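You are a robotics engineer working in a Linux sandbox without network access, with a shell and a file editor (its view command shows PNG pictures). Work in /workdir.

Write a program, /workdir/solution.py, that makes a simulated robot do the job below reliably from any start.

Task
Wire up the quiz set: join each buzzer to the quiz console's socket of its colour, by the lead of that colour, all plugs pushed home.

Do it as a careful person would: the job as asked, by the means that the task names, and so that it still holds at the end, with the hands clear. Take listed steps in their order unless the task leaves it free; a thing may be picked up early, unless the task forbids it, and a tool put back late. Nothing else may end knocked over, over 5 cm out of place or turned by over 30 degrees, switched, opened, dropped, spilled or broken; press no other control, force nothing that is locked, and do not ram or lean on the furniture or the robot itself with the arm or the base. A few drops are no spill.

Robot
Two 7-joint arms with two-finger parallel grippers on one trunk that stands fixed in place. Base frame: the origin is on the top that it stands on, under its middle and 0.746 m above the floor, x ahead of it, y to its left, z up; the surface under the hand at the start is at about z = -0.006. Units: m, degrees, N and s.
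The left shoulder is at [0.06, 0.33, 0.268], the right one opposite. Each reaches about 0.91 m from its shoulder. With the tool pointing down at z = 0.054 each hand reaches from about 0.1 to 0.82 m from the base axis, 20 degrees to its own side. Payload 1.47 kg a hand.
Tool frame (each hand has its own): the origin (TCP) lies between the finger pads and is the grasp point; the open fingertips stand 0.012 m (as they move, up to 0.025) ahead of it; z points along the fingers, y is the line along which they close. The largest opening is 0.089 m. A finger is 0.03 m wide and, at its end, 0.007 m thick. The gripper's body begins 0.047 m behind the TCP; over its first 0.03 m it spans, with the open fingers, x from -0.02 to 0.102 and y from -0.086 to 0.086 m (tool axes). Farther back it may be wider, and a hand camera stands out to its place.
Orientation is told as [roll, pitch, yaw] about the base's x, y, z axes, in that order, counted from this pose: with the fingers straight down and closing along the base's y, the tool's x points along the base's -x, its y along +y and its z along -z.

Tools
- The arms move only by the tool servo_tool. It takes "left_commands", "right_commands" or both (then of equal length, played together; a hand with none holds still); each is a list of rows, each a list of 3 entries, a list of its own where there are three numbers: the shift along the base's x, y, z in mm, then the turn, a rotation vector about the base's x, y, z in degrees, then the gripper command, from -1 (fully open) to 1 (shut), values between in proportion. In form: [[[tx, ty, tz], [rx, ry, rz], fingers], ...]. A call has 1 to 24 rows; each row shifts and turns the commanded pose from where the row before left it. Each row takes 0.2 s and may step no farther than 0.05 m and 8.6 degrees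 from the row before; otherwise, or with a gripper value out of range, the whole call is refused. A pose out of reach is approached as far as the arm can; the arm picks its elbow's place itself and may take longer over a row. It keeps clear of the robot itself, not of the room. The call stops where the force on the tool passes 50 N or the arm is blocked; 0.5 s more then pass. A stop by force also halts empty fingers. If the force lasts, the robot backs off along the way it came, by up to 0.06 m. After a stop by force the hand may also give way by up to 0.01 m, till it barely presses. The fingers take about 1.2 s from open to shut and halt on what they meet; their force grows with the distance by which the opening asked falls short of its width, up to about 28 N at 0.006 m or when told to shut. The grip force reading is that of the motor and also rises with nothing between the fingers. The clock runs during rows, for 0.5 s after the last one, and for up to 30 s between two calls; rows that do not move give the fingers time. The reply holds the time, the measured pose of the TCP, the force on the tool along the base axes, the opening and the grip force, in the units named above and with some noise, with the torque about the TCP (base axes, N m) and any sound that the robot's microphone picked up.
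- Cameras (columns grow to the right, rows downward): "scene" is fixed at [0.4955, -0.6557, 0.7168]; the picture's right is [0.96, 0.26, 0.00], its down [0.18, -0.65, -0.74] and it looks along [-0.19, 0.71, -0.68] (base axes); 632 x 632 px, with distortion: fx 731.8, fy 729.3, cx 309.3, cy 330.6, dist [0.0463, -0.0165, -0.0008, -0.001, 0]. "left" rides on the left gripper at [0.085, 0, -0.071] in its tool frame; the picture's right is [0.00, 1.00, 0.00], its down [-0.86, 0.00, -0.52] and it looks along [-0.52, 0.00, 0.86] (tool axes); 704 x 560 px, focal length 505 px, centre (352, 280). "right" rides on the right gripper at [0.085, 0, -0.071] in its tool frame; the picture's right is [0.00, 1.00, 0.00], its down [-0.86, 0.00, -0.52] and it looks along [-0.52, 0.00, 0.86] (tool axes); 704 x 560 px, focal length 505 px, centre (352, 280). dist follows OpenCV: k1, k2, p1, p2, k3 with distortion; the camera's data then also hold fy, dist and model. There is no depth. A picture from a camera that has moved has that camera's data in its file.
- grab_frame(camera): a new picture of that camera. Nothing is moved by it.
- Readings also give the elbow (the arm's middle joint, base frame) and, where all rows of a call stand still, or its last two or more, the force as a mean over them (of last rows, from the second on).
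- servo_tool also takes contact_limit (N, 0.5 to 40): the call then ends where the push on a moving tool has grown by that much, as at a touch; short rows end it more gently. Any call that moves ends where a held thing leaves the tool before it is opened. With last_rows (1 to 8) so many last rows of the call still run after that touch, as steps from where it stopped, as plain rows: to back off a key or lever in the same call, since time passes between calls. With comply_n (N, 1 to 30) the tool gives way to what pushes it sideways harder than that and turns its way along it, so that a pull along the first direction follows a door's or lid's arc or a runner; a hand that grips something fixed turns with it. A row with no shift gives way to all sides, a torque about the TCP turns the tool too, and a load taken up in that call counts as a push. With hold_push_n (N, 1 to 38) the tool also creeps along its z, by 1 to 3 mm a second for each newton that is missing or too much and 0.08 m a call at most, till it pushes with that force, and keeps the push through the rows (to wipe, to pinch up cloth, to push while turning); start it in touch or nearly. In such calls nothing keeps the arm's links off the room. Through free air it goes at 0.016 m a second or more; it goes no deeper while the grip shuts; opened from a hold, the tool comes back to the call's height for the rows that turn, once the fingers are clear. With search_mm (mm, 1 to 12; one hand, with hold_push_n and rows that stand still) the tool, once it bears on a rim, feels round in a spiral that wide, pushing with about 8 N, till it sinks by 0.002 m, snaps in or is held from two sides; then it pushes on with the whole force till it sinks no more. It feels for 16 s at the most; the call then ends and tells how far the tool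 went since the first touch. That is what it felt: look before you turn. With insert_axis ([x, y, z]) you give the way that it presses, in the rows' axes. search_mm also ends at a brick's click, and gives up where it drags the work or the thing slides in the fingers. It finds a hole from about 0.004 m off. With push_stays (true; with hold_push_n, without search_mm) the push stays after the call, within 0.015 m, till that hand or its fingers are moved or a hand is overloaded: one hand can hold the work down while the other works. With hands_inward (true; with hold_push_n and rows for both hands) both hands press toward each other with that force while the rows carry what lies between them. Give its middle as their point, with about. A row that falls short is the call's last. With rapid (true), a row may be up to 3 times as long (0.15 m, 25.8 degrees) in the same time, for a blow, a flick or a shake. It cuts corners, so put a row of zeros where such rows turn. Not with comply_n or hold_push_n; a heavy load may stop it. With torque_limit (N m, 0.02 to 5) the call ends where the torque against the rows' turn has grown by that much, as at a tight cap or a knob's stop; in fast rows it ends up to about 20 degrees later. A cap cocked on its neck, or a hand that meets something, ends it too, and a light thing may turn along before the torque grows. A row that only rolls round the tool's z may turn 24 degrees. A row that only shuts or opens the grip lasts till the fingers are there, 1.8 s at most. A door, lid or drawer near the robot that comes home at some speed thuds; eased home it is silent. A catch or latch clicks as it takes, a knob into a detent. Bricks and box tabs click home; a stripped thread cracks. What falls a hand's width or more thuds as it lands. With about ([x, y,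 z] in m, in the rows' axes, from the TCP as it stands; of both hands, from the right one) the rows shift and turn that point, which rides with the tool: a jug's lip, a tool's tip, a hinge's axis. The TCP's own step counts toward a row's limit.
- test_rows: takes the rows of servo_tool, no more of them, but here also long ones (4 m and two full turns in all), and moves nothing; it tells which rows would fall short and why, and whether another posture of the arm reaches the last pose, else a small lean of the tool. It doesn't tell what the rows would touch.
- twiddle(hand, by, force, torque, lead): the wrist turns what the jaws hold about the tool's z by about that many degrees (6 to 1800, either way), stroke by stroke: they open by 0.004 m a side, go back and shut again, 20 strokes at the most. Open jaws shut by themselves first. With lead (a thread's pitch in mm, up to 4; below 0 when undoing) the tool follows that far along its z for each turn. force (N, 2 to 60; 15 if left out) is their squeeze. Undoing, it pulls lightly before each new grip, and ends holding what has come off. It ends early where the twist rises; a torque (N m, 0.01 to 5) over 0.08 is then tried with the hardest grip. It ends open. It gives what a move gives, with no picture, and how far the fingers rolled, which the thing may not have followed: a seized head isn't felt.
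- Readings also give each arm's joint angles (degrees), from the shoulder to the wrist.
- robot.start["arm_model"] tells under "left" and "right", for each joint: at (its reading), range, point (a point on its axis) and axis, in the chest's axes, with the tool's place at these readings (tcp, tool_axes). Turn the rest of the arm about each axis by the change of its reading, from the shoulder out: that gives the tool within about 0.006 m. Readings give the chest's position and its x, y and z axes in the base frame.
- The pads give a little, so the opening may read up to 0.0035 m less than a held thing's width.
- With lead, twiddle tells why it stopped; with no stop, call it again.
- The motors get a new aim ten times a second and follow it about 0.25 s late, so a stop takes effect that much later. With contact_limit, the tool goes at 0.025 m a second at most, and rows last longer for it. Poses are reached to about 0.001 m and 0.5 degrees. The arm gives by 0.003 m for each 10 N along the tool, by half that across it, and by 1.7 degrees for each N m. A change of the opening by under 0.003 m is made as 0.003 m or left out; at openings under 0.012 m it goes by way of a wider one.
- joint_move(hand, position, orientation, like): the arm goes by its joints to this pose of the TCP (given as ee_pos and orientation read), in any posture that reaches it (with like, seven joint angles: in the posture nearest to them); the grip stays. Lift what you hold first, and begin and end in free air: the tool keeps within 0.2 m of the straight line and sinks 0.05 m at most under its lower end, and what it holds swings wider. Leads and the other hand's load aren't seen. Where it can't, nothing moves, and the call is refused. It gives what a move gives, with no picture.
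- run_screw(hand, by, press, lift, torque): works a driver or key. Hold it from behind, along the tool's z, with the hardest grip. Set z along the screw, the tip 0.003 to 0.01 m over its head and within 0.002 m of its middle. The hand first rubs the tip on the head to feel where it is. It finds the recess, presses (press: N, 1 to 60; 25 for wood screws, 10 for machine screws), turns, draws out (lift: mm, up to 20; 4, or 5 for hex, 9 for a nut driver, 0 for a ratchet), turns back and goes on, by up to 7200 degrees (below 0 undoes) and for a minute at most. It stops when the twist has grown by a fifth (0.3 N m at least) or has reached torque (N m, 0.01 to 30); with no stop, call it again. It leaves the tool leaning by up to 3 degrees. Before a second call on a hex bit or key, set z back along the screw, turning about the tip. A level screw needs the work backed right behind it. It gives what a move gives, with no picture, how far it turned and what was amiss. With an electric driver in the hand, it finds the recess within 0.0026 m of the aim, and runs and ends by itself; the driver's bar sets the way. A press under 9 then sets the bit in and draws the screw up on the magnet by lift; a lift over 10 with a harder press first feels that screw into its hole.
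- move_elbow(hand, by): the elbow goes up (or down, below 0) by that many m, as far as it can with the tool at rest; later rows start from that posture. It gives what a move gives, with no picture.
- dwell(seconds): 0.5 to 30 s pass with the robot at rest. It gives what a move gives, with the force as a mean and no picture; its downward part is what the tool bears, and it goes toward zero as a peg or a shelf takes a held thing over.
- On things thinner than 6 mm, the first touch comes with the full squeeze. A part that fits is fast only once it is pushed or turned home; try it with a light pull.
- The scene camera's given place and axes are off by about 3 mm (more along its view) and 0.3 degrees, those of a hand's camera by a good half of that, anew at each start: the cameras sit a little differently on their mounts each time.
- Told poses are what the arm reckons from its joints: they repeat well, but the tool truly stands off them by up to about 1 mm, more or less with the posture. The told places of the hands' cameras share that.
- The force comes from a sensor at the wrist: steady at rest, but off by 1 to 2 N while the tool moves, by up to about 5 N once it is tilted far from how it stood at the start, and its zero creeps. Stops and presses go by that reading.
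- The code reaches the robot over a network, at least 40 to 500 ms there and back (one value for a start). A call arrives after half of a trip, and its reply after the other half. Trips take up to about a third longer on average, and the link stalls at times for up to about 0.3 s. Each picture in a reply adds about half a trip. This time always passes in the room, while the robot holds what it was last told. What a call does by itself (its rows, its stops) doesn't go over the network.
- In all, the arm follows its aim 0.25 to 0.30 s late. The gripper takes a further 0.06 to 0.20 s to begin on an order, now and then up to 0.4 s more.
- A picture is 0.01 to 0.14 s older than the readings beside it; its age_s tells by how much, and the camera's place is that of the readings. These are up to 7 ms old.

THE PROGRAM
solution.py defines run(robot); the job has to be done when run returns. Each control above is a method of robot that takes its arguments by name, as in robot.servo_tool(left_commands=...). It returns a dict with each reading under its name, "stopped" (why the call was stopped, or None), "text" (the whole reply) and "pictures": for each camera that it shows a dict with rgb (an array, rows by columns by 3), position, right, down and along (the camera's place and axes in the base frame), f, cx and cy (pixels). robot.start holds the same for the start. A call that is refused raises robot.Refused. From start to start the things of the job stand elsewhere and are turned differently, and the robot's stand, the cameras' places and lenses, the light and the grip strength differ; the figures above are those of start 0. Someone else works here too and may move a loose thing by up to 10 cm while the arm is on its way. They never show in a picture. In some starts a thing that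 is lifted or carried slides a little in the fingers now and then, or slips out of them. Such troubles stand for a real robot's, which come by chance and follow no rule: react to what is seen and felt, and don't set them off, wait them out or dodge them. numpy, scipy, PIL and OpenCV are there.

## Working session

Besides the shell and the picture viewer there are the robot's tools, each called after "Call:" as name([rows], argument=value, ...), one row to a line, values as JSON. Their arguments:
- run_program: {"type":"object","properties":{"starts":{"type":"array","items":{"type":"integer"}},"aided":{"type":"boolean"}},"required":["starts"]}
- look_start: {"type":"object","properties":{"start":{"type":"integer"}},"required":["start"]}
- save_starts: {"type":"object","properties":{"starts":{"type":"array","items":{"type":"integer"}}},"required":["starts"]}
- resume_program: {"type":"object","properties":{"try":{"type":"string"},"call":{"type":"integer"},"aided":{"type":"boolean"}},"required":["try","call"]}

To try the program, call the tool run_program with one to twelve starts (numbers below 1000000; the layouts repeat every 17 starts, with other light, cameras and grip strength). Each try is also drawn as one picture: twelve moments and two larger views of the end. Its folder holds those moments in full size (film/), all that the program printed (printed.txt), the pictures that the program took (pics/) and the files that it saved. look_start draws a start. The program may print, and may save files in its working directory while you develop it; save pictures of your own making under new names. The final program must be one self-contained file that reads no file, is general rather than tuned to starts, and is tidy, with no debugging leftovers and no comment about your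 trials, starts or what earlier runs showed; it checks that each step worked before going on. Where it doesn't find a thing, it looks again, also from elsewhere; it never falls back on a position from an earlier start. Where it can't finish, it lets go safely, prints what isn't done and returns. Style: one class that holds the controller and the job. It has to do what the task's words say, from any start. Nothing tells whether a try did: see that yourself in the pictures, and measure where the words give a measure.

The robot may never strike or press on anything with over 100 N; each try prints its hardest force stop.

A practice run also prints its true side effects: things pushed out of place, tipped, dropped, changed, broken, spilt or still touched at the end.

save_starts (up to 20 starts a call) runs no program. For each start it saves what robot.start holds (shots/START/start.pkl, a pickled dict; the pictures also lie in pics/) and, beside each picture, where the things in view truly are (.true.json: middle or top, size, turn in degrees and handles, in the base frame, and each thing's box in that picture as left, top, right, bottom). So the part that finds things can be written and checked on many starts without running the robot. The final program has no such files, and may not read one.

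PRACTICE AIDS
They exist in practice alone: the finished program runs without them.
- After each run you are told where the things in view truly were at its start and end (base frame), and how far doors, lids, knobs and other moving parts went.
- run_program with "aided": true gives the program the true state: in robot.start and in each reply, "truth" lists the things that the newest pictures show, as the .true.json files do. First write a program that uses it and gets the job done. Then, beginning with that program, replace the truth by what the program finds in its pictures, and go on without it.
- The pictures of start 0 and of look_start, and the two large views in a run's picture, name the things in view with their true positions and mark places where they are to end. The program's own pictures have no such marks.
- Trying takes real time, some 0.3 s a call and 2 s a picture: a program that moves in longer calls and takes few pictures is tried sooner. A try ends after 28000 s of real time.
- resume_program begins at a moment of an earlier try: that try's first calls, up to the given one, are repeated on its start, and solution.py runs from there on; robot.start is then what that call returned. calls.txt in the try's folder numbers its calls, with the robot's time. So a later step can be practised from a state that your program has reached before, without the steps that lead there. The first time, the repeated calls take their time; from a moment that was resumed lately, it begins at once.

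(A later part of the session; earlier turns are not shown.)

```bash
cd /workdir && cat src/b_plugs.py
```

```text
def covered(view, blocks, margin=2):
    """The pixels that show any of these convex blocks."""
    mask = np.zeros(view.rgb.shape[:2], np.uint8)
    for corners in blocks:
        if ((corners - view.eye) @ view.matrix[2]).min() > 0.01:
            cv2.fillConvexPoly(mask, cv2.convexHull(np.int32(np.round(project(view, corners)))), 1)
    return cv2.dilate(mask, np.ones((2 * margin + 1,) * 2, np.uint8)) > 0


def table_colour(log_rgb, bare, span):
    """What the table would look like at each pixel with nothing on it; span is 1 cm in pixels."""
    size = log_rgb.shape[1::-1]
    small = (size[0] // 4, size[1] // 4)
    weight = cv2.resize(np.float32(bare), small, interpolation=cv2.INTER_AREA)[..., None]
    total = cv2.resize(log_rgb * bare[..., None], small, interpolation=cv2.INTER_AREA)
    filled = np.median(log_rgb[::8, ::8].reshape(-1, 3), axis=0)
    for blur in (2 * span, span / 3, 0.3):
        filled = ((cv2.GaussianBlur(total, (0, 0), blur) + 0.02 * filled)
                  / (cv2.GaussianBlur(weight, (0, 0), blur)[..., None] + 0.02))
    ground = cv2.medianBlur(np.uint8(np.clip(70 * (filled - 2), 0, 255)), 2 * int(0.7 * span) + 1)
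    return cv2.resize(np.float32(ground) / 70 + 2, size, interpolation=cv2.INTER_LINEAR)


def colour_maps(view, hidden, span):
    """For each pixel, how surely it shows each colour, or black, rather than the table."""
    log_rgb = np.log(cv2.GaussianBlur(view.rgb, (0, 0), 0.7) + 8)
    red, green, blue = np.moveaxis(log_rgb, 2, 0)
    maps = {"green": ramp(green - np.maximum(red, blue), 0.02, 0.18),
            "blue": ramp(blue - np.maximum(red, green), 0.02, 0.18)}
    for _ in range(2):
        taken = cv2.dilate(sum(maps.values()), np.ones((3, 3), np.uint8)) > 0.3
        redder, greener, bluer = np.moveaxis(log_rgb - table_colour(log_rgb, ~(hidden | taken), span), 2, 0)
        maps["red"] = ramp(redder - greener, 0.12, 0.30) * ramp(redder, -0.6, -0.3)
        maps["yellow"] = (ramp(greener + 0.6 * (greener - bluer), 0.28, 0.55) * ramp(greener - bluer, -0.08, 0.08)
                          * ramp(greener, -0.3, -0.05) * ramp(red - green, 0.0, 0.1) * (1 - maps["red"]))
    maps["black"] = ramp(-redder, 0.3, 0.65) * (1 - np.maximum(maps["green"], maps["blue"]))
    return maps


def plug_marks(view, colour, fronts, yaws, scale):
    """How far the picture shows a level plug at each place: in all, and its barrel and boot alone."""
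    def mean(name, along, across, above):
        x, y, z = block(along, across, (above,)).T * (scale / 1000)
        cos, sin = np.cos(yaws)[..., None], np.sin(yaws)[..., None]
        offsets = np.stack([x * cos - y * sin, x * sin + y * cos, z + 0 * cos], axis=-1)
        return sample(view.maps[name], project(view, fronts[..., None, :] + offsets)).mean(axis=-1)

    barrel = mean(colour, (-25.5, -21, -16, -11, -6, -2), (-4.8, 0, 4.8), 3.5)
    boot = mean("black", (-36.5, -34.5, -32.5, -30.5), (-1.2, 1.2), 2.5)
    total = (barrel + 0.6 * boot + 0.2 * mean(colour, (-44, -41), (-1, 1), 1)
             - 0.4 * mean(colour, (6, 9, 12), (-4.5, 4.5), 2) - 0.3 * mean(colour, (-22, -14, -6), (-10, 10), 0)
             - 0.3 * mean("black", (-37, -33), (-7, 7), 0) - 0.3 * mean(colour, (-37, -35), (-5.5, 5.5), 0))
    return total, barrel, boot


def find_plugs(view, colour, table, scale):
    """The plugs of a colour that lie on the table, the surest first."""
    stride = max(1, round(0.22 * view.span))
    thick = cv2.blur(view.maps[colour] * ~view.hidden, (round(0.9 * view.span),) * 2)[::stride, ::stride]
    seeds = np.argwhere(thick > 0.62)[:, ::-1] * stride
    if not len(seeds):
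        return []
    seeds = at_height(view, seeds[::len(seeds) // 1500 + 1], table + BARREL_RADIUS * scale)
    yaws = np.arange(36) * 10 * DEG
    fronts = seeds[:, None] + np.array([heading(yaw) for yaw in yaws]) * BARREL_LENGTH * scale / 2
    totals = plug_marks(view, colour, fronts, yaws, scale)[0]
    plugs = []
    while totals.max() > 0.75 and len(plugs) < 4:
        seed, way = np.unravel_index(totals.argmax(), totals.shape)
        shifts = block(np.linspace(-0.003, 0.003, 7), np.linspace(-0.002, 0.002, 7), (0,))
        near_yaws = yaws[way] + np.linspace(-10, 10, 9) * DEG
        near = (placed(shifts, seeds[seed], yaws[way])[:, None]
                + np.array([heading(yaw) for yaw in near_yaws]) * BARREL_LENGTH * scale / 2)
        total, barrel, boot = plug_marks(view, colour, near, near_yaws, scale)
        weights = np.exp(40 * (total - total.max()))
        weights /= weights.sum()
        plug = Record(colour=colour, front=np.einsum("ij,ijk->k", weights, near), yaw=(weights * near_yaws).sum(),
                      sureness=total.max(), view=view)
        axis = placed([(0, 0, 0), (-BARREL_LENGTH * scale, 0, 0)], plug.front, plug.yaw)
        totals[distance_to_line(seeds, axis) < 0.009] = 0
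        totals[seed] = 0
        if total.max() > 1.0 and (weights * barrel).sum() > 0.55 and (weights * boot).sum() > 0.2:
            plugs.append(plug)
    return plugs


def plug_outline():
    """Points on a plug's edges, a pair for each: along the axis, radius, angle from the side that faces the eye."""
    back, edges = -BARREL_LENGTH, []

    def add(name, along, radius, degrees):
        line = np.stack(np.broadcast_arrays(along, radius, np.multiply(degrees, DEG)), axis=1)
        edges.extend((name, point, point + 0.01 * step) for point, step in zip(line, np.gradient(line, axis=0)))

    for side in (-1, 1):
        add("flank", np.linspace(back + 0.002, -0.002, 12), BARREL_RADIUS, side * 87)
        add("pin", np.linspace(0.008, PIN_LENGTH - 0.002, 7), PIN_RADIUS, side * 88)
        add("boot", np.linspace(back - 0.001, back - 0.009, 8), np.linspace(*BOOT_RADII, 8), side * 89)
        add("back", back + 0.0003, BARREL_RADIUS - 0.0001, side * np.linspace(88, 135, 9))
    add("front", -0.0002, BARREL_RADIUS - 0.0001, np.linspace(-65, 65, 18))
    add("boot", back, BOOT_RADII[0], np.linspace(-75, 75, 12))
    add("boot", back - BOOT_LENGTH, CORD_RADIUS, np.linspace(-50, 50, 6))
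    add("tip", PIN_LENGTH, 0.7 * PIN_RADIUS, np.linspace(-45, 45, 8))
    return np.array([edge[0] for edge in edges]), np.array([edge[1:] for edge in edges])


OUTLINE_PARTS, OUTLINE = plug_outline()


def outline_pixels(view, fronts, axes, scale, outline):
    """Where a plug's edges show in the picture, for each of several poses."""
    to_eye = view.eye - fronts
    facing = unit(to_eye - (to_eye * axes).sum(axis=-1, keepdims=True) * axes)
    along, radius, angle = np.moveaxis(outline, -1, 0)
    local = scale * np.stack([along, radius * np.cos(angle), radius * np.sin(angle)], axis=-1)
    frames = np.stack([axes, facing, np.cross(axes, facing)], axis=1)
    return project(view, fronts[:, None, None] + local @ frames[:, None])


def edge_match(view, scale, blur, without=()):
    """A function that tells how well plugs in given poses lie on the picture's edges."""
    outline = OUTLINE[~np.isin(OUTLINE_PARTS, without)]
    image = cv2.GaussianBlur(np.sqrt(view.rgb), (0, 0), blur)
    slopes = [cv2.Sobel(image, cv2.CV_32F, *order, ksize=1) * blur for order in ((1, 0), (0, 1))]

    def match(fronts, axes):
        pixels = outline_pixels(view, fronts, axes, scale, outline)
        run = unit(pixels[:, :, 1] - pixels[:, :, 0])
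        across = (sample(slopes[0], pixels[:, :, 0]) * run[..., 1:] - sample(slopes[1], pixels[:, :, 0]) * run[..., :1])
        return np.sqrt(np.linalg.norm(across, axis=-1)).mean(axis=-1)
    return match


def climb(score, start, steps, rounds=5):
    """The best of ever finer grids round a start; score takes rows of parameters."""
    best = np.array(start, float)
    grid = np.array(list(product((0, -1, 1, -2, 2), repeat=len(best)))) * steps
    for level in range(rounds):
        trials = best + grid * 0.6 ** level
        scores = score(trials)
        best = trials[scores.argmax()]
    return best, scores.max()


def sharpen_plug(plug, scale):
    """Sets a lying plug's place and heading onto its edges in the picture."""
    match = edge_match(plug.view, scale, 1.2, without=("back", "tip"))

    def score(rows):
        axes = np.stack([np.cos(rows[:, 2]), np.sin(rows[:, 2]), 0 * rows[:, 2]], axis=1)
        return match(np.insert(rows[:, :2], 2, plug.front[2], axis=1) + 0.014 * axes, axes)

    middle = plug.front - 0.014 * heading(plug.yaw)
    (x, y, plug.yaw), _ = climb(score, [*middle[:2], plug.yaw], [0.0005, 0.0005, 1.5 * DEG])
    plug.front = np.array([x, y, plug.front[2]]) + 0.014 * heading(plug.yaw)


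def trace_cord(plug, scale):
    """Points 5 mm apart along the cord, from the plug's boot on, as far as it is plain to see."""
    view = plug.view
    level = cv2.GaussianBlur(view.maps[plug.colour] * ~view.hidden, (0, 0), 0.12 * view.span)
    points = [plug.front - (BARREL_LENGTH + BOOT_LENGTH) * scale * heading(plug.yaw)]
    yaw, floor = plug.yaw + np.pi, plug.front[2] - (BARREL_RADIUS - CORD_RADIUS) * scale
    kinks, bends = block(np.linspace(-20, 20, 11) * DEG, np.linspace(-12, 12, 7) * DEG, (0,)).T[:2]
    for _ in range(40):
        yaws = yaw + kinks[:, None] + bends[:, None] * np.arange(4)
        arcs = points[-1] + 0.005 * np.cumsum(np.stack([np.cos(yaws), np.sin(yaws), 0 * yaws], axis=-1), axis=1)
        arcs[..., 2] = max(floor, points[-1][2] - 0.0007)
        scores = sample(level, project(view, arcs)) @ [0.35, 0.25, 0.2, 0.2] - 0.1 * (abs(kinks) + abs(bends))
        if scores.max() < 0.3:
            break
        points.append(arcs[scores.argmax(), 0])
        yaw = yaws[scores.argmax(), 0]
    return np.array(points)


def clutter(plug, others, scale, middle, yaw, opening):
    """How many mm² of other things lie where the fingers would come down and close."""
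    across = opening / 2 + FINGER_PROFILE[0][0][1] + 0.002
    points = placed(block(np.arange(-0.017, 0.0171, 0.001), np.arange(-across, across, 0.001), (0,)),
                    [*middle[:2], plug.front[2] - 0.003], yaw)
    taken = sample(plug.view.things, project(plug.view, points)) > 0.5
    own = (distance_to_line(points, plug_line(plug, scale, 0.002, -BARREL_LENGTH + 0.002)) < BARREL_RADIUS * scale + 0.002)
    own |= distance_to_line(points, np.vstack([plug.front + PIN_LENGTH * heading(plug.yaw), plug.cord])) < 0.0048
    taken &= ~own
    for other in others:
        if other is not plug and apart(other.front, middle) < 0.08:
            taken |= distance_to_line(points, plug_line(other, scale, PIN_LENGTH, -0.037)) < PIN_RADIUS * scale
    return int(taken.sum())


def plug_line(plug, scale, *along):
    return plug.front + scale * np.outer(along, heading(plug.yaw))
```

```bash
cd /workdir && sed -n 1,420p src/c_job.py
```

```text
# ---------------------------------------------------------------- the job

class QuizWiring:
    """Drives both arms and does the job."""

    def __init__(self, robot):
        self.robot = robot
        self.state = robot.start
        arms = robot.start["arm_model"]
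        chest = np.array(robot.start["chest position"])
        self.shoulder = {hand: chest + arms[hand]["point"][0] for hand in HANDS}
        self.wrist_sense = {hand: np.sign(arms[hand]["axis"][6][2]) for hand in HANDS}
        self.opening = dict.fromkeys(HANDS, FULL_OPENING)
        self.table = -0.006                 # until it has been seen, then touched
        self.table_touched = False
        self.seen_table = {}                # its height as each hand's camera has it
        self.box_scale = self.plug_scale = 1.0
        self.row = None                     # a point under the sockets, and the way into them
        self.domes, self.sockets, self.plugs = {}, {}, []
        self.setbacks = {}

    # ------------------------------------------------------------ the arms

    def pose(self, hand):
        """The measured pose, with the yaw wound as the wrist is."""
        lean = Rotation.from_euler("xyz", self.state[hand + "_orientation"], degrees=True).as_matrix()
        pose = pose_of(self.state[hand + "_ee_pos"], lean @ TOOL_DOWN)
        wound = np.pi + self.wrist_sense[hand] * self.state[hand + "_joint angles"][6] * DEG
        pose[5] += 2 * np.pi * round((wound - self.winding(hand, pose)) / (2 * np.pi))
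        return pose

    def flange(self, hand, pose):
        """From the shoulder to where the last joint's axis passes the wrist."""
        return pose[:3] - 0.247 * tool_axes(pose)[:, 2] - self.shoulder[hand]

    def winding(self, hand, pose):
        """The yaw against the arm's own direction; the last joint's travel is from nought to a full turn."""
        return pose[5] - bearing(self.flange(hand, pose))

    def strain(self, hand, pose):
        """How far the elbow must swing to make up for the last joint; infinite if out of reach."""
        axes, flange = tool_axes(pose), self.flange(hand, pose)
        stretch = np.linalg.norm(flange - 0.076 * unit(flange - (flange @ axes[:, 2]) * axes[:, 2]))
        camera = pose[:3] + axes @ CAMERA_PLACE
        if (stretch > 0.640 or apart(pose, self.shoulder[hand]) < 0.215 or apart(camera, self.shoulder[hand]) < 0.15
                or apart(pose, np.zeros(2)) < 0.125 or apart(camera, np.zeros(2)) < 0.11):
            return np.inf
        beyond = max(0.0, abs(self.winding(hand, pose) - np.pi) - 170 * DEG)
        return beyond if beyond <= np.interp(stretch, [0.42, 0.52, 0.62], [38, 28, 3]) * DEG else np.inf

    def windings(self, hand, pose):
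        """The pose with each winding of the wrist that reaches it, and the cost of that."""
        now = self.winding(hand, self.pose(hand))
        for turns in (-1, 0, 1, 2):
            wound = np.array([*pose[:5], wrap(pose[5]) + 2 * np.pi * turns])
            if abs(self.winding(hand, wound) - np.pi) < 215 * DEG and np.isfinite(strain := self.strain(hand, wound)):
                yield wound, strain + 0.03 * abs(self.winding(hand, wound) - now)

    def send(self, hand, steps, **options):
        """Plays rows of (shift, turn); tells whether they ran to their end."""
        fingers = float(np.clip(1 - 2 * self.opening[hand] / FULL_OPENING, -1, 1))
        rows = [[(1000 * step[:3]).tolist(), (step[3:] / DEG).tolist(), fingers] for step in steps]
        for first in range(0, len(rows), 24):
            self.state = self.robot.servo_tool(**{hand + "_commands": rows[first:first + 24]}, **options)
            if self.state["stopped"]:
                return False
        return True

    def path(self, hand, start, goal, pace):
        """Rows along a line that bends round the arm's own column and the mast."""
        count = max(1, int(np.linalg.norm(goal[:3] - start[:3]) / pace))
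        ends = self.winding(hand, start), self.winding(hand, goal)
        while True:
            poses = np.linspace(start, goal, count + 1)
            for pose, winding in zip(poses[1:-1], np.linspace(*ends, count + 1)[1:-1]):
                for centre, room in ((self.shoulder[hand][:2], 0.25), (np.zeros(2), 0.16)):
                    room = min(room, apart(start, centre), apart(goal, centre))
                    pose[:2] = centre + (pose[:2] - centre) * max(1.0, room / apart(pose, centre))
                pose[5] += winding - self.winding(hand, pose)
            axes = Rotation.from_matrix([tool_axes(pose) for pose in poses])
            steps = np.hstack([np.diff(poses[:, :3], axis=0), (axes[1:] * axes[:-1].inv()).as_rotvec()])
            if np.linalg.norm(steps[:, :3], axis=1).max() <= pace and np.linalg.norm(steps[:, 3:], axis=1).max() < 8.4 * DEG:
                return list(steps)
            count += 1

    def move(self, hand, *goals, pace=0.045, rest=0, **options):
        """Goes through the poses in turn; tells whether it got to the last one."""
        steps, start = [], self.pose(hand)
        for goal in goals:
            steps += [np.zeros(6)] * bool(steps) + self.path(hand, start, goal, pace)
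            start = goal
        finished = self.send(hand, steps + [np.zeros(6)] * rest, **options)
        miss = self.pose(hand) - goals[-1]
        return finished and np.linalg.norm(miss[:3]) < 0.005 and np.linalg.norm(miss[3:]) < 3 * DEG

    def settle(self, hand, goal):
        """A short move that is made once more if it ends off the mark."""
        arrived = self.move(hand, goal, pace=0.01, rest=1)
        if arrived and np.linalg.norm(self.pose(hand)[:3] - goal[:3]) > 0.0008:
            arrived = self.move(hand, goal, pace=0.01, rest=1)
        return arrived

    def travel(self, hand, goal, pace=0.045):
        """Goes up, across above the boxes and down."""
        start, height = self.pose(hand), self.table + TRAVEL_HEIGHT
        rise, fall = max(0.0, height - start[2]), max(0.0, height - goal[2])
        stops = [shifted(start, UP * rise)] * (rise > 0.006) + [shifted(goal, UP * fall)] * (fall > 0.006)
        return self.move(hand, *stops, goal, pace=pace, rest=1)

    def set_fingers(self, hand, opening):
        self.opening[hand] = opening
        self.send(hand, [np.zeros(6)])
        return self.state[hand + "_grip_width"]

    def tuck_elbow(self, hand):
        """Brings an elbow that has swung out back over its arm."""
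        pose = self.pose(hand)
        elbow = np.array(self.state[hand + "_elbow"]) - self.shoulder[hand]
        aside = elbow @ heading(bearing(self.flange(hand, pose)) + np.pi / 2)
        if abs(aside) > 0.07 and self.strain(hand, pose) == 0:
            self.state = self.robot.move_elbow(hand=hand, by=0.2)

    def make_room(self, hand, *places):
        """Takes the other arm away from where this one is about to go."""
        other = HANDS[1 - HANDS.index(hand)]

        def arm(side, place):
            return np.linspace(self.shoulder[side][:2], place[:2], 9)[3:]

        mine = np.vstack([arm(hand, place) for place in (*places, self.pose(hand))])

        def gap(place):
            return min(0.36, apart(arm(other, place)[:, None], mine).min())

        now = self.pose(other)
        if gap(now) > 0.3:
            return
        spots = placed(block(np.linspace(-0.35, 0.0, 6), np.linspace(-0.48, 0.48, 17), (0,)), self.row.origin, self.row.yaw)
        spots = [spot for spot in spots if 0.36 < apart(spot, self.shoulder[other]) < 0.62 and spot[0] > 0.25]
        spot = max(spots, key=lambda each: gap(each) - 0.05 * apart(each, now))
        if gap(spot) > gap(now) + 0.02:
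            winding = np.clip(self.winding(other, now), 40 * DEG, 320 * DEG)
            self.travel(other, np.array([*spot[:2], self.table + 0.24, 0, 0, winding + bearing(spot - self.shoulder[other])]))
            self.tuck_elbow(other)

    # ------------------------------------------------------------ looking

    def picture(self, camera):
        view = make_view(self.robot.grab_frame(camera=camera)["pictures"][camera])
        view.hand = camera
        return view

    def viewpoints(self, hand, targets, yaw, distance, slant):
        """Poses that aim the camera at each target, turned from this yaw no more than need be, and their cost."""
        best = np.inf, None
        for swing, lean in product(np.array([0, -12, 12, -25, 25, -40, 40, -55, 55]) * DEG, (slant, max(slant, 40 * DEG))):
            tilt = heading(yaw + swing + np.pi / 2) * (CAMERA_SLANT - lean)
            axes = tool_axes([0, 0, 0, *tilt[:2], yaw + swing])
            offset = distance * (UP * np.cos(lean) - heading(yaw + swing) * np.sin(lean)) - axes @ CAMERA_PLACE
            poses = [np.array([*(target + offset), *tilt[:2], yaw + swing]) for target in targets]
            for first, cost in self.windings(hand, poses[0]):
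                wound = [np.array([*pose[:5], first[5]]) for pose in poses]
                cost += 2 * sum(self.strain(hand, pose) for pose in wound) + 0.5 * abs(swing) + lean - slant
                cost += 1.5 * abs(np.linalg.norm(self.flange(hand, first)) - 0.45)
                if cost < best[0]:
                    best = cost, wound
        return best

    def look_at(self, targets, yaw, distance, slant, hands=HANDS):
        """A picture of each target, taken by the hand that gets there best."""
        (_, poses), hand = min(((self.viewpoints(hand, targets, yaw, distance, slant), hand) for hand in hands),
                               key=lambda each: each[0][0])
        views = []
        for pose in poses or ():
            self.make_room(hand, pose)
            self.opening[hand] = FULL_OPENING
            self.travel(hand, pose)
            self.tuck_elbow(hand)
            views.append(self.picture(hand))
        return views

    def note_domes(self, views):
        for view in views:
            for colour, place in find_domes(view, self.table):
                self.domes.setdefault(colour, []).append(place)
        if len(self.domes) > 1:
            places = np.array([self.dome(colour) for colour in self.domes])
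            centre = places.mean(axis=0)
            way = np.cross(np.linalg.svd(places - centre)[2][0], UP)
            way *= np.sign(way @ centre)
            self.row = Record(origin=(centre - DOME_SETBACK * way) * [1, 1, 0], yaw=bearing(way))

    def dome(self, colour):
        places = np.array(self.domes[colour])
        return places[apart(places[:, None], places).sum(axis=1).argmin()]

    def along_row(self, point):
        return (point - self.row.origin) @ heading(self.row.yaw + np.pi / 2)

    def row_point(self, along, ahead, height):
        return placed((-ahead, along, height), self.row.origin + UP * self.table, self.row.yaw)

    def find_row(self):
        """Finds the four buzzers by their buttons, and so the row that the boxes stand in."""
        self.note_domes(make_view(self.state["pictures"][camera]) for camera in ("right", "left", "scene"))
        for pitch, hand in product((20 * DEG, -15 * DEG), HANDS):
            if len(self.domes) < 2:
                pose = self.pose(hand)
                self.move(hand, np.array([*pose[:2], 0.38, *heading(pose[5] + np.pi / 2)[:2] * pitch, pose[5]]))
                self.note_domes([self.picture(hand), self.picture("scene")])
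        for beyond, distance in ((0.05, 0.36), (0.3, 0.42), (0.0, 0.28)):
            if 2 <= len(self.domes) < 4:
                spread = [self.along_row(self.dome(colour)) for colour in self.domes]
                ends = [self.row_point(along, -DOME_SETBACK, DOME_HEIGHT) for along in (min(spread) - beyond, max(spread) + beyond)]
                for end in sorted(ends, key=np.linalg.norm):
                    if len(self.domes) < 4:
                        self.note_domes(self.look_at([end], self.row.yaw, distance, 30 * DEG) + [self.picture("scene")])
        if len(self.domes) < 4:
            raise RuntimeError("not all four buzzers were found")

    def sight_sockets(self, spot, hands=HANDS, distance=0.22, slant=50 * DEG):
        """Looks at the sockets round a spot from two places and works out where they are."""
        aside = 0.045 * heading(self.row.yaw + np.pi / 2)
        for view in self.look_at([spot - aside, spot + aside], self.row.yaw, distance, slant, hands):
            for colour, place, edge in find_discs(view, self.table):
                if abs((place - self.row.origin) @ heading(self.row.yaw)) < 0.06:
                    box = "buzzer" if apart(place, self.dome(colour)) < 0.08 else "console"
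                    socket = self.sockets.setdefault((colour, box), Record(
                        colour=colour, box=box, place=place, yaw=self.row.yaw, sightings={}, seen={}, filled=False))
                    if not socket.seen or apart(place, socket.place) < 0.025:
                        self.add_sighting(socket, view, place, edge)
        self.fit_row()

    def add_sighting(self, socket, view, place, edge):
        sightings = socket.sightings.setdefault(view.hand, [])
        sightings[:] = sightings[-2:] + [(view.eye, edge)]
        if max(np.linalg.norm(eye - view.eye) for eye, _ in sightings) > 0.04:
            centre, yaw, radius, misfit = fit_disc(sightings, place, self.row.yaw)
            if misfit < 0.0007 and 0.85 < radius / DISC_RADIUS < 1.2 and abs(yaw - self.row.yaw) < 30 * DEG:
                socket.place = socket.seen[view.hand] = centre
                socket.yaw, socket.radius = yaw, radius

    def fit_row(self):
        """The console's direction and size, and the table's height, from the sockets measured so far."""
        console = [socket for socket in self.sockets.values() if socket.box == "console" and socket.seen]
        for hand in HANDS:
            places = sorted((socket.seen[hand] for socket in console if hand in socket.seen), key=self.along_row)
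            if len(places) == 4:
                self.box_scale = apart(places[0], places[3]) / (3 * SOCKET_PITCH)
                self.console = Record(origin=np.mean(places, axis=0),
                                      yaw=self.row.yaw + wrap(bearing(places[3] - places[0]) - np.pi / 2 - self.row.yaw))
            if heights := [socket.seen[hand][2] for socket in self.sockets.values() if hand in socket.seen]:
                self.seen_table[hand] = np.median(heights) - SOCKET_HEIGHT * self.box_scale
        for socket in console if self.console else ():
            socket.yaw = self.console.yaw
        if self.seen_table and not self.table_touched:
            self.table = np.mean(list(self.seen_table.values()))

    def find_sockets(self):
        """Measures all eight sockets: between the buzzers first, then at each one and past the row's ends."""
        self.console = None
        stations = np.sort([self.along_row(self.dome(colour)) for colour in COLOURS])
        between = (stations[1:] + stations[:-1]) / 2
        for along in between:
            self.sight_sockets(self.row_point(along, 0, SOCKET_HEIGHT))
        for distance, slant in ((0.19, 56 * DEG), (0.25, 42 * DEG)):
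            for colour in COLOURS:
                if not getattr(self.sockets.get((colour, "buzzer")), "seen", None):
                    spot = self.row_point(self.along_row(self.dome(colour)), 0, SOCKET_HEIGHT)
                    self.sight_sockets(spot, HANDS, distance, slant)
            wide = np.diff(stations) > 0.25
            for along in between[wide] if wide.any() else stations[[0, 3]] + [-0.2, 0.2]:
                if not self.console:
                    self.sight_sockets(self.row_point(along, 0, SOCKET_HEIGHT), HANDS, distance + 0.02, slant)
        self.sockets = {key: socket for key, socket in self.sockets.items() if socket.seen}
        if not self.console:
            raise RuntimeError("the console's sockets were not found")
        self.plug_scale = self.box_scale

    def solids(self):
        """What stands on the table, as (foot, yaw, back and front, half width, bottom and top)."""
        size = self.box_scale
        solids = [(self.console.origin, self.console.yaw, (0, 0.128 * size), 0.106 * size, (0, 0.063 * size)),
                  (np.zeros(3), 0.0, (-0.11, 0.072), 0.035, (0, 0.125)), (np.zeros(3), 0.0, (-0.055, 0.055), 0.055, (0, 0.07))]
        for socket in self.sockets.values():
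            if socket.box == "buzzer":
                solids += [(socket.place, socket.yaw, (0, 0.087 * size), 0.043 * size, (0, 0.055 * size)),
                           (socket.place, socket.yaw, (0.008, 0.079 * size), 0.036 * size, (0, 0.082 * size))]
            if socket.filled:
                solids.append((socket.place, socket.yaw, (-0.04 * size, 0), 0.0075 * size, (0.02 * size, 0.036 * size)))
        return [(np.array([*foot[:2], self.table]), *rest) for foot, *rest in solids]

    def collides(self, pose, opening, margin=0.003):
        """Whether the hand would meet a box or a seated plug on its way down to this pose."""
        points = pose[:3] + hand_points(opening) @ tool_axes(pose).T
        for foot, yaw, (back, front), half, (_, top) in self.solids():
            if apart(foot, pose) < 0.3:
                x, y, z = ((points - foot) @ turn(UP * yaw)).T
                if ((x > back - margin) & (x < front + margin) & (abs(y) < half + margin) & (z < top + margin)).any():
                    return True
        return False

    def read_table(self, view):
        """Adds to a hand's picture what each pixel shows."""
        pose, table = self.pose(view.hand), self.seen_table.get(view.hand, self.table)
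        solids = [placed(block(length, (-half, half), heights), [*foot[:2], table], yaw)
                  for foot, yaw, length, half, heights in self.solids()]
        fingers = pose[:3] + hand_blocks(self.state[view.hand + "_grip_width"])[2:] @ tool_axes(pose).T
        view.span = 0.01 * view.focal / np.linalg.norm(at_height(view, view.middle, table) - view.eye)
        view.hidden = covered(view, solids, 2) | covered(view, fingers, 8)
        view.maps = colour_maps(view, view.hidden, view.span)
        view.things = np.max([view.maps[colour] for colour in COLOURS], axis=0) * ~view.hidden
        view.table = table
        return view

    def note_plugs(self, view):
        """Renews what is known of the loose plugs in a picture's field."""
        self.read_table(view)
        found = []
        for colour in COLOURS:
            plugs = [plug for plug in find_plugs(view, colour, view.table, self.plug_scale)
                     if -0.62 < (plug.front - self.row.origin) @ heading(self.row.yaw) < 0.15]
            found += plugs[:len(self.open_sockets(colour))]
        for plug in found:
            sharpen_plug(plug, self.plug_scale)
            plug.cord, plug.holds = trace_cord(plug, self.plug_scale), {}

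        def still_there(plug):
            if any(new.colour == plug.colour and apart(new.front, plug.front) < 0.012 for new in found):
                return False
            ends = project(view, plug_line(plug, self.plug_scale, 0, -0.04))
            return sample(np.float32(view.hidden), ends, outside=1.0).max() > 0

        known = found + [plug for plug in self.plugs if still_there(plug)]
        self.plugs = [plug for colour in COLOURS
                      for plug in [each for each in known if each.colour == colour][:len(self.open_sockets(colour))]]
        return found

    def open_sockets(self, colour=None):
        return [socket for socket in self.sockets.values() if not socket.filled and colour in (None, socket.colour)]

    def survey(self, thorough):
        """Looks over the table before the row for the plugs that are missing."""
        stations = [(along, 0.13, 0.40, 18) for along in (0.27, 0.0, -0.27)]
        if thorough:
            stations = ([(along, 0.07, 0.27, 35) for along in np.linspace(-0.36, 0.36, 5)]
                        + [(along, 0.33, 0.42, 5) for along in (0.3, 0.0, -0.3)])
        for along, ahead, distance, slant in stations:
            if len(self.plugs) < len(self.open_sockets()):
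                for view in self.look_at([self.row_point(along, ahead, 0)], self.row.yaw, distance, slant * DEG):
                    self.note_plugs(view)

    # ------------------------------------------------------------ planning

    def spots_to_hold(self, plug, part):
        """Free places for the fingers on a plug's barrel, or else along its lead: (cost, middle, yaw, opening)."""
        if part not in plug.holds:
            scale, spots = self.plug_scale, []
            if part == "barrel":
                places = [(abs(along + 0.020) * 8, plug_line(plug, scale, along)[0], plug.yaw, BARREL_RADIUS)
                          for along in (-0.020, -0.0165, -0.024, -0.028)]
            else:
                low = plug.cord * [1, 1, 0] + UP * (plug.view.table + CORD_RADIUS)
                places = [(0.01 * index, low[index - 2:index + 3].mean(axis=0), bearing(low[index - 2] - low[index + 2]), CORD_RADIUS)
                          for index in range(3, len(low) - 3, 2)]
            for cost, middle, yaw, radius in places:
                for slack, aside in ((0.006, 0), (0.003, 0), (0.003, -0.0015), (0.003, 0.0015)):
                    opening = 2 * (max(radius * scale, 0.004) + slack)
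                    centre = middle + aside * heading(yaw + np.pi / 2)
                    if clutter(plug, self.plugs, scale, centre, yaw, opening) < 10:
                        spots.append((cost + 0.1 * (slack < 0.004), centre, yaw, opening))
                        break
            plug.holds[part] = sorted(spots, key=lambda spot: spot[0])
        return plug.holds[part]

    def grasps(self, plug, hand, part, backwards=False):
        """The best way for a hand to take a plug or its lead, for each winding of the wrist."""
        for cost, middle, yaw, opening in self.spots_to_hold(plug, part):
            height = middle[2] - plug.view.table
            for lean in np.array([0, 5, 10, 15] if part == "barrel" else [0, 5, 10]) * DEG:
                tilt = lean * heading(bearing(middle - self.shoulder[hand]) - np.pi / 2)
                pose = np.array([0, 0, 0, *tilt[:2], yaw + np.pi * backwards])
                axes = tool_axes(pose)
                corner = 0.015 * abs(axes[2, 0]) + (opening / 2 + 0.007) * abs(axes[2, 1])
                depth = FINGER_REACH - (height - TIP_CLEARANCE - corner) / np.cos(lean)
                pose[:3] = np.array([*middle[:2], self.table + height]) - depth * axes[:, 2]
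                ways = list(self.windings(hand, pose))
                if ways and not self.collides(pose, opening):
                    front = np.array([*plug.front[:2], self.table + BARREL_RADIUS * self.plug_scale])
                    return [Record(plug=plug, hand=hand, part=part, pose=wound, opening=opening, corner=corner,
                                   front=(front - pose[:3]) @ axes * [1, part != "barrel", 1], axis=heading(plug.yaw) @ axes,
                                   cost=cost + extra + 2 * lean + 0.3 * backwards) for wound, extra in ways]
                if ways:
                    break
        return []

    def aimed(self, grasp, socket, gap, roll):
        """The pose that holds the plug in line with a socket, with its tip that far before it."""
        way, axes = heading(socket.yaw), tool_axes([0, 0, 0, 0, 0, socket.yaw])
        axes = turn(way * roll) @ Rotation.align_vectors(way, axes @ grasp.axis)[0].as_matrix() @ axes
        front = socket.seen.get(grasp.hand, socket.place) - (PIN_LENGTH * self.plug_scale + gap) * way
        pose = pose_of(front - axes @ grasp.front, axes)
        pose[5] = grasp.pose[5] + wrap(pose[5] - grasp.pose[5])
        return pose

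    def way_in(self, grasp, socket):
        """The least roll about the plug's axis with which the arm reaches into a socket, and the cost."""
        for roll in np.array([0, -7, 7, -14, 14, -21, 21, -28, 28]) * DEG:
            strain = max(self.strain(grasp.hand, self.aimed(grasp, socket, gap, roll))
                         for gap in (STAND_OFF, -PIN_LENGTH - 0.004))
            if np.isfinite(strain):
                return roll, strain + abs(roll)
        return 0.0, np.inf

    def detour(self, plug, socket):
        """What it costs to bring this plug to this socket: the way, and the loose plugs its lead sweeps over."""
        cost = apart(plug.front, socket.place)
        for mate, other in product(self.plugs, self.open_sockets(plug.colour)):
```

```bash
cd /workdir && sed -n 421,900p src/c_job.py; cat src/z_dev.py
```

```text
            if mate is not plug and mate.colour == plug.colour and other is not socket:
                cost += 0.4 * ((self.along_row(plug.front) > self.along_row(mate.front))
                               != (self.along_row(socket.place) > self.along_row(other.place)))
        low, high = sorted([self.along_row(plug.front), self.along_row(socket.place)])
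        return cost + 0.1 * sum(low - 0.02 < self.along_row(each.front) < high + 0.02 for each in self.plugs if each is not plug)

    def plan(self, plugs, hands=HANDS):
        """The best grasp of one of these plugs; its socket is None where the plug must be moved first."""
        options = []
        for plug, hand in product(plugs, hands):
            for grasp, socket in product(self.grasps(plug, hand, "barrel"), self.open_sockets(plug.colour)):
                roll, cost = self.way_in(grasp, socket)
                cost += (grasp.cost + self.detour(plug, socket) + 0.3 * self.setbacks.get((plug.colour, hand), 0)
                         + apart(socket.place, self.shoulder[hand]) + 0.3 * apart(plug.front, self.pose(hand)))
                if np.isfinite(cost):
                    options.append(Record(**{**vars(grasp), "socket": socket, "roll": roll, "cost": cost}))
        if not options:
            for plug, hand, part, backwards in product(plugs, hands, ("barrel", "cord"), (False, True)):
                for grasp in self.grasps(plug, hand, part, backwards):
                    grasp.socket = None
                    grasp.cost += 0.3 * (part == "cord") + 0.3 * self.setbacks.get((plug.colour, hand), 0)
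                    options.append(grasp)
        return min(options, key=lambda option: option.cost, default=None)

    def resting_place(self, grasp):
        """A pose that lays the held plug down in the open, where a hand can take it to a socket."""
        plug, sockets = grasp.plug, self.open_sockets(grasp.plug.colour)
        around = placed(block(np.arange(-0.055, 0.035, 0.004), np.arange(-0.028, 0.029, 0.004), (0,)), np.zeros(3), 0)
        places = []
        for along, ahead, swing in product(np.arange(-0.36, 0.37, 0.03), np.arange(0.07, 0.26, 0.03), (0, -25 * DEG, 25 * DEG)):
            front, yaw = self.row_point(along, ahead, BARREL_RADIUS * self.plug_scale), self.row.yaw + swing
            if apart(front, plug.front) < 0.3:
                points = placed(around, front, yaw)
                taken = sample(plug.view.things, project(plug.view, points), outside=0.05)
                taken[distance_to_line(points, np.vstack([plug.front + 0.002 * heading(plug.yaw), plug.cord])) < 0.01] = 0
                backward = (plug.front - front) @ heading(plug.yaw)
                cost = (8 * taken.mean() + apart(front, plug.front) + 0.1 * abs(swing)
                        + 0.7 * min(apart(front, socket.place) for socket in sockets)
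                        + 4 * max(0.0, 0.05 - backward) * (grasp.part == "cord"))
                places.append((cost, front, yaw))
        for _, front, yaw in sorted(places, key=lambda place: place[0])[:150]:
            spin = turn(UP * wrap(yaw - plug.yaw))
            pose = np.array([*(front + spin @ (grasp.pose[:3] - plug.front))[:2], grasp.pose[2],
                             *(spin @ [*grasp.pose[3:5], 0])[:2], grasp.pose[5] + wrap(yaw - plug.yaw)])
            if np.isfinite(self.strain(grasp.hand, pose)) and not self.collides(pose, 0.03):
                laid = Record(colour=plug.colour, front=front, yaw=yaw, view=Record(table=self.table))
                laid.holds = {"barrel": [(0, plug_line(laid, self.plug_scale, -0.02)[0], yaw, 0.03)]}
                if any(np.isfinite(self.way_in(again, socket)[1]) for hand in HANDS
                       for again in self.grasps(laid, hand, "barrel") for socket in sockets):
                    return pose
        return grasp.pose

    # ------------------------------------------------------------ handling

    def close_look(self, hand, pose):
        """The plugs seen from straight above a pose."""
        above = np.array([*pose[:2], self.table + 0.135, *pose[3:]])
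        self.make_room(hand, above)
        self.opening[hand] = 0.06
        self.travel(hand, above)
        self.tuck_elbow(hand)
        return self.note_plugs(self.picture(hand))

    def lower(self, hand, pose):
        """Comes down gently till the hand touches something near this pose; tells whether it did."""
        if not self.move(hand, shifted(pose, 0.016 * UP), pace=0.025):
            return False
        self.move(hand, shifted(pose, -0.008 * UP), pace=0.002, contact_limit=3)
        return bool(self.state["stopped"])

    def pick(self, grasp):
        """Takes hold as planned; tells whether the right thing is between the fingers."""
        hand = grasp.hand
        self.opening[hand] = grasp.opening
        if not (self.move(hand, shifted(grasp.pose, 0.07 * UP), rest=2) and self.lower(hand, grasp.pose)):
            return False
        touch = self.pose(hand)[2] + TIP_CLEARANCE - grasp.pose[2]
        if touch > (0.0055 if self.table_touched else 0.008):
            return False
        self.send(hand, [np.array([0, 0, TIP_CLEARANCE, 0, 0, 0])])
        width = self.set_fingers(hand, 0.0)
        usual = 2 * (BARREL_RADIUS if grasp.part == "barrel" else CORD_RADIUS) * self.plug_scale
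        if not -0.0035 < width - usual < 0.002:
            return False
        if grasp.part == "barrel" and not grasp.corner:
            if not self.table_touched or touch < 0.001:
                self.table, self.table_touched = self.table + touch, True
        grasp.pose = self.pose(hand)
        grasp.width = width
        return True

    def holding(self, grasp):
        return self.state[grasp.hand + "_grip_width"] > 0.6 * grasp.width

    def let_go(self, hand, opening=0.028):
        """Opens the fingers a little and draws them away."""
        self.set_fingers(hand, max(opening, self.opening[hand]))
        pose = self.pose(hand)
        clear = shifted(pose, -0.03 * tool_axes(pose)[:, 2])
        self.move(hand, clear, shifted(clear, UP * max(0.0, self.table + TRAVEL_HEIGHT - clear[2])), pace=0.03)

    def lay_down(self, grasp):
        """Puts what is held where it is easier to take."""
        hand, pose = grasp.hand, self.resting_place(grasp)
        self.make_room(hand, pose)
        if grasp.part == "cord":
            back = shifted(self.pose(hand), 0.012 * UP - 0.03 * heading(grasp.plug.yaw))
            if np.isfinite(self.strain(hand, back)) and not self.collides(back, 0.01):
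                self.move(hand, back, pace=0.005, contact_limit=8)
        self.travel(hand, shifted(pose, 0.03 * UP), pace=0.02)
        self.lower(hand, pose)
        self.let_go(hand, grasp.opening)

    def check_grip(self, grasp):
        """Measures how the plug sits in the fingers; tells whether it is fit to be pushed in."""
        view, pose = self.picture(grasp.hand), self.pose(grasp.hand)
        axes = tool_axes(pose)
        match = edge_match(view, self.plug_scale, 1.2, without=("flank",))

        def score(rows):
            ways = np.stack([-np.cos(rows[:, 3]), 0 * rows[:, 3], np.sin(rows[:, 3])], axis=1)
            return match(pose[:3] + rows[:, :3] @ axes.T, ways @ axes.T)

        start = [*grasp.front, np.arcsin(grasp.axis[2])]
        fit, quality = climb(score, start, [0.001, 0.001, 0.001, 1 * DEG], rounds=6)
        grasp.fit = fit, quality
        grasp.front[1] = fit[1]
        return True

    def push_in(self, grasp):
        """Pushes the plug home; tells how deep its pin went and whether it snapped in."""
        hand, socket = grasp.hand, grasp.socket
        way, mouth = heading(socket.yaw), self.aimed(grasp, socket, 0.0, grasp.roll)
        self.settle(hand, shifted(mouth, -0.005 * way))
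        snapped = False
        for force, options in ((22, {"search_mm": 5}), (36, {})):
            self.send(hand, [np.zeros(6)] * 8, hold_push_n=force, insert_axis=way.tolist(), **options)
            depth = (self.pose(hand) - mouth)[:3] @ way
            snapped = "snap" in str(self.state.get("heard"))
            if snapped or depth < 0.006 or not self.holding(grasp):
                break
        return depth, snapped

    def plug_in(self, grasp):
        """Carries a held plug to its socket and pushes it home; tells whether it is in."""
        hand, socket = grasp.hand, grasp.socket
        arrived = self.travel(hand, self.aimed(grasp, socket, STAND_OFF, grasp.roll), pace=0.025)
        for _ in range(2):
            if not (arrived and self.holding(grasp) and self.check_grip(grasp)):
                break
            depth, snapped = self.push_in(grasp)
            if snapped or depth > 0.012:
                socket.filled = True
                self.let_go(hand)
                return True
            arrived = self.move(hand, self.aimed(grasp, socket, STAND_OFF, grasp.roll), pace=0.01, rest=1)
        if self.holding(grasp):
            self.lay_down(grasp)
        else:
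            self.let_go(hand)
        return False

    def step(self, grasp):
        """Looks again at the chosen plug and, if the plan still stands, carries it out."""
        hand, colour = grasp.hand, grasp.plug.colour
        if grasp.socket and hand not in grasp.socket.seen:
            self.sight_sockets(grasp.socket.place, [hand])
        near = [plug for plug in self.close_look(hand, grasp.pose)
                if plug.colour == colour and apart(plug.front, grasp.plug.front) < 0.012]
        fresh = self.plan(near, [hand])
        if (not fresh or apart(fresh.pose, grasp.pose) > 0.03 or abs(fresh.pose[5] - grasp.pose[5]) > 40 * DEG
                or (grasp.socket and not fresh.socket)):
            self.setbacks[colour, hand] = self.setbacks.get((colour, hand), 0) + 0.3
            return
        self.make_room(hand, fresh.pose, *([fresh.socket.place] if fresh.socket else []))
        done = False
        if not self.pick(fresh):
            self.let_go(hand, fresh.opening)
        elif fresh.socket:
            done = self.plug_in(fresh)
        else:
            self.lay_down(fresh)
        self.plugs = [plug for plug in self.plugs if plug is not fresh.plug]
        if not done:
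            self.setbacks[colour, hand] = self.setbacks.get((colour, hand), 0) + 1
            self.close_look(hand, self.pose(hand))

    def wire_up(self):
        blind = 0
        for _ in range(40):
            if not self.open_sockets():
                return
            grasp = self.plan(self.plugs)
            if len(self.plugs) < len(self.open_sockets()) and not (grasp and grasp.socket):
                self.survey(thorough=blind > 0)
                grasp = self.plan(self.plugs)
            if grasp:
                blind = 0
                self.step(grasp)
            elif (blind := blind + 1) > 3:
                return
            else:
                self.plugs = []

    def run(self):
        try:
            self.find_row()
            self.find_sockets()
            self.wire_up()
        except (RuntimeError, self.robot.Refused) as trouble:
            print("Stopped early:", trouble)
        missing = [f"{colour} {box}" for colour, box in product(COLOURS, ("buzzer", "console"))
                   if not getattr(self.sockets.get((colour, box)), "filled", False)]
        print("Not plugged in: " + ", ".join(missing) if missing else "All eight plugs are home.")


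def run(robot):
    QuizWiring(robot).run()


# ======================= development only =======================
import pickle, time, traceback, os
np.set_printoptions(precision=1, suppress=True, linewidth=200)


def _mm(x):
    return np.round(np.asarray(x, float) * 1000, 1)


def _pose(p):
    return f"{_mm(p[:3])}{np.round(p[3:] / DEG).astype(int)}"


class Dev(QuizWiring):
    n = 0
    truth = None

    def log(self, *a):
        print(f"[{self.state['time_s']:.0f}s/{time.time() - self.t0:.0f}r]", *a, flush=True)

    def picture(self, camera):
        reply = self.robot.grab_frame(camera=camera)
        self.truth = reply.get("truth")
        view = make_view(reply["pictures"][camera])
        view.hand = camera
        self.n += 1
        self.last_picture = reply["pictures"][camera]
        return view

    def dump(self, kind, **more):
        pic = {k: v for k, v in self.last_picture.items() if k != "rgb"}
        pic["jpg"] = cv2.imencode(".png", self.last_picture["rgb"])[1]
        state = {k: v for k, v in self.state.items() if k not in ("pictures", "text")}
        pickle.dump(dict(picture=pic, truth=self.truth, state=state, table=self.table, seen_table=dict(self.seen_table),
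                         scale=self.plug_scale, **more), open(f"{kind}_{self.n:03d}.pkl", "wb"))

    def true_plug(self, colour, front):
        best = None
        for t in self.truth or ():
            if t["name"] == colour + " plug":
                yaw, pitch = (t["yaw"] + 90) * DEG, (t["tilt"] - 90) * DEG
                axis = heading(yaw) * np.cos(pitch) + UP * np.sin(pitch)
                f = np.array(t["centre"]) + 0.005 * axis
                if best is None or np.linalg.norm(f - front) < np.linalg.norm(best[0] - front):
                    best = f, yaw, t
        return best

    def send(self, hand, steps, **options):
        ok = super().send(hand, steps, **options)
        s = self.state
        if (s["stopped"] and "contact_limit" not in options) or s.get("heard") or "hold_push_n" in options:
            self.log("  send", hand, {k: v for k, v in options.items() if k != "insert_axis"}, str(s["stopped"])[:110], "heard", s.get("heard"),
                     "F", s.get(hand + "_mean force"), s.get(f"the {hand} tool went since the first touch"), "w", s[hand + "_grip_width"])
        return ok

    def move(self, hand, *goals, **options):
        ok = super().move(hand, *goals, **options)
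        if not ok and "contact_limit" not in options:
            self.log("  MISSED", hand, _pose(goals[-1]), "at", _pose(self.pose(hand)), self.state[hand + "_joint angles"],
                     [l for l in self.state["text"].splitlines() if "short" in l][:1])
        return ok

    def tuck_elbow(self, hand):
        before = self.state[hand + "_elbow"]
        super().tuck_elbow(hand)
        if before != self.state[hand + "_elbow"]:
            self.log("  elbow", hand, before, self.state[hand + "_elbow"])

    def find_sockets(self):
        super().find_sockets()
        self.log("sockets: scale %.3f table %s" % (self.box_scale, {h: _mm(z) for h, z in self.seen_table.items()}), "row yaw %.1f" % (self.row.yaw / DEG))
        for k, s in self.sockets.items():
            print("    ", k, {h[0]: _mm(p).tolist() for h, p in s.seen.items()}, "yaw %.1f r %.2f" % (s.yaw / DEG, s.radius * 1000))

    def note_plugs(self, view):
        found = super().note_plugs(view)
        out = []
        for p in found:
            t = self.true_plug(p.colour, p.front)
            out.append(f"{p.colour[0]}({p.front[0]:.3f},{p.front[1]:.3f};{wrap(p.yaw) / DEG:.0f}|{p.sureness:.1f})"
                       + (f"e{_mm((p.front - t[0]) @ turn(UP * t[1]))[:2]}{wrap(p.yaw - t[1]) / DEG:.0f}" if t else ""))
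        self.log(f" look#{self.n}", view.hand[0], *out)
        self.dump("table", hand=view.hand, solids=self.solids(), pose=self.pose(view.hand),
                  found=[(p.colour, p.front, p.yaw, p.cord) for p in found])
        return found

    def step(self, g):
        self.log("STEP", g.hand, g.plug.colour, g.part, _pose(g.pose), "->", g.socket and (g.socket.box, round(g.roll / DEG)), "open %.0f cost %.2f" % (g.opening * 1000, g.cost))
        super().step(g)

    def pick(self, g):
        table = self.table
        ok = super().pick(g)
        self.log("  pick", "ok" if ok else "FAILED", g.part, _pose(self.pose(g.hand)), "w", self.state[g.hand + "_grip_width"], self.state[g.hand + "_grip_force"], "table", _mm(table), _mm(self.table))
        return ok

    def check_grip(self, g):
        prior = g.front.copy(), g.axis.copy()
        ok = super().check_grip(g)
        pose = self.pose(g.hand)
        axes = tool_axes(pose)
        t = self.true_plug(g.plug.colour, pose[:3] + axes @ g.front)
        self.log(f"  grip#{self.n}", ok, "prior", _mm(prior[0]), "%.1f" % (np.arcsin(prior[1][2]) / DEG), "fit", _mm(g.fit[0][:3]), "%.1f q%.2f" % (g.fit[0][3] / DEG, g.fit[1]),
                 *(("true", _mm((t[0] - pose[:3]) @ axes), t[2]["tilt"], t[2]["size"][2]) if t else ()))
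        self.dump("grip", hand=g.hand, pose=pose, prior=prior, colour=g.plug.colour, width=g.width, socket=(g.socket.seen.get(g.hand), g.socket.yaw))
        return ok

    def push_in(self, g):
        out = super().push_in(g)
        mouth = self.aimed(g, g.socket, 0.0, g.roll)
        self.log("  push", "off", _mm((self.pose(g.hand) - mouth)[:3] @ turn(UP * g.socket.yaw)), out[1:])
        return out

    def lay_down(self, g):
        super().lay_down(g)
        self.log("  LAID", _pose(self.pose(g.hand)))


def run(robot):
    job = Dev(robot)
    job.t0 = time.time()
    try:
        job.run()
    except Exception:
        traceback.print_exc()
        print(traceback.format_exc())
    job.log("END")
```

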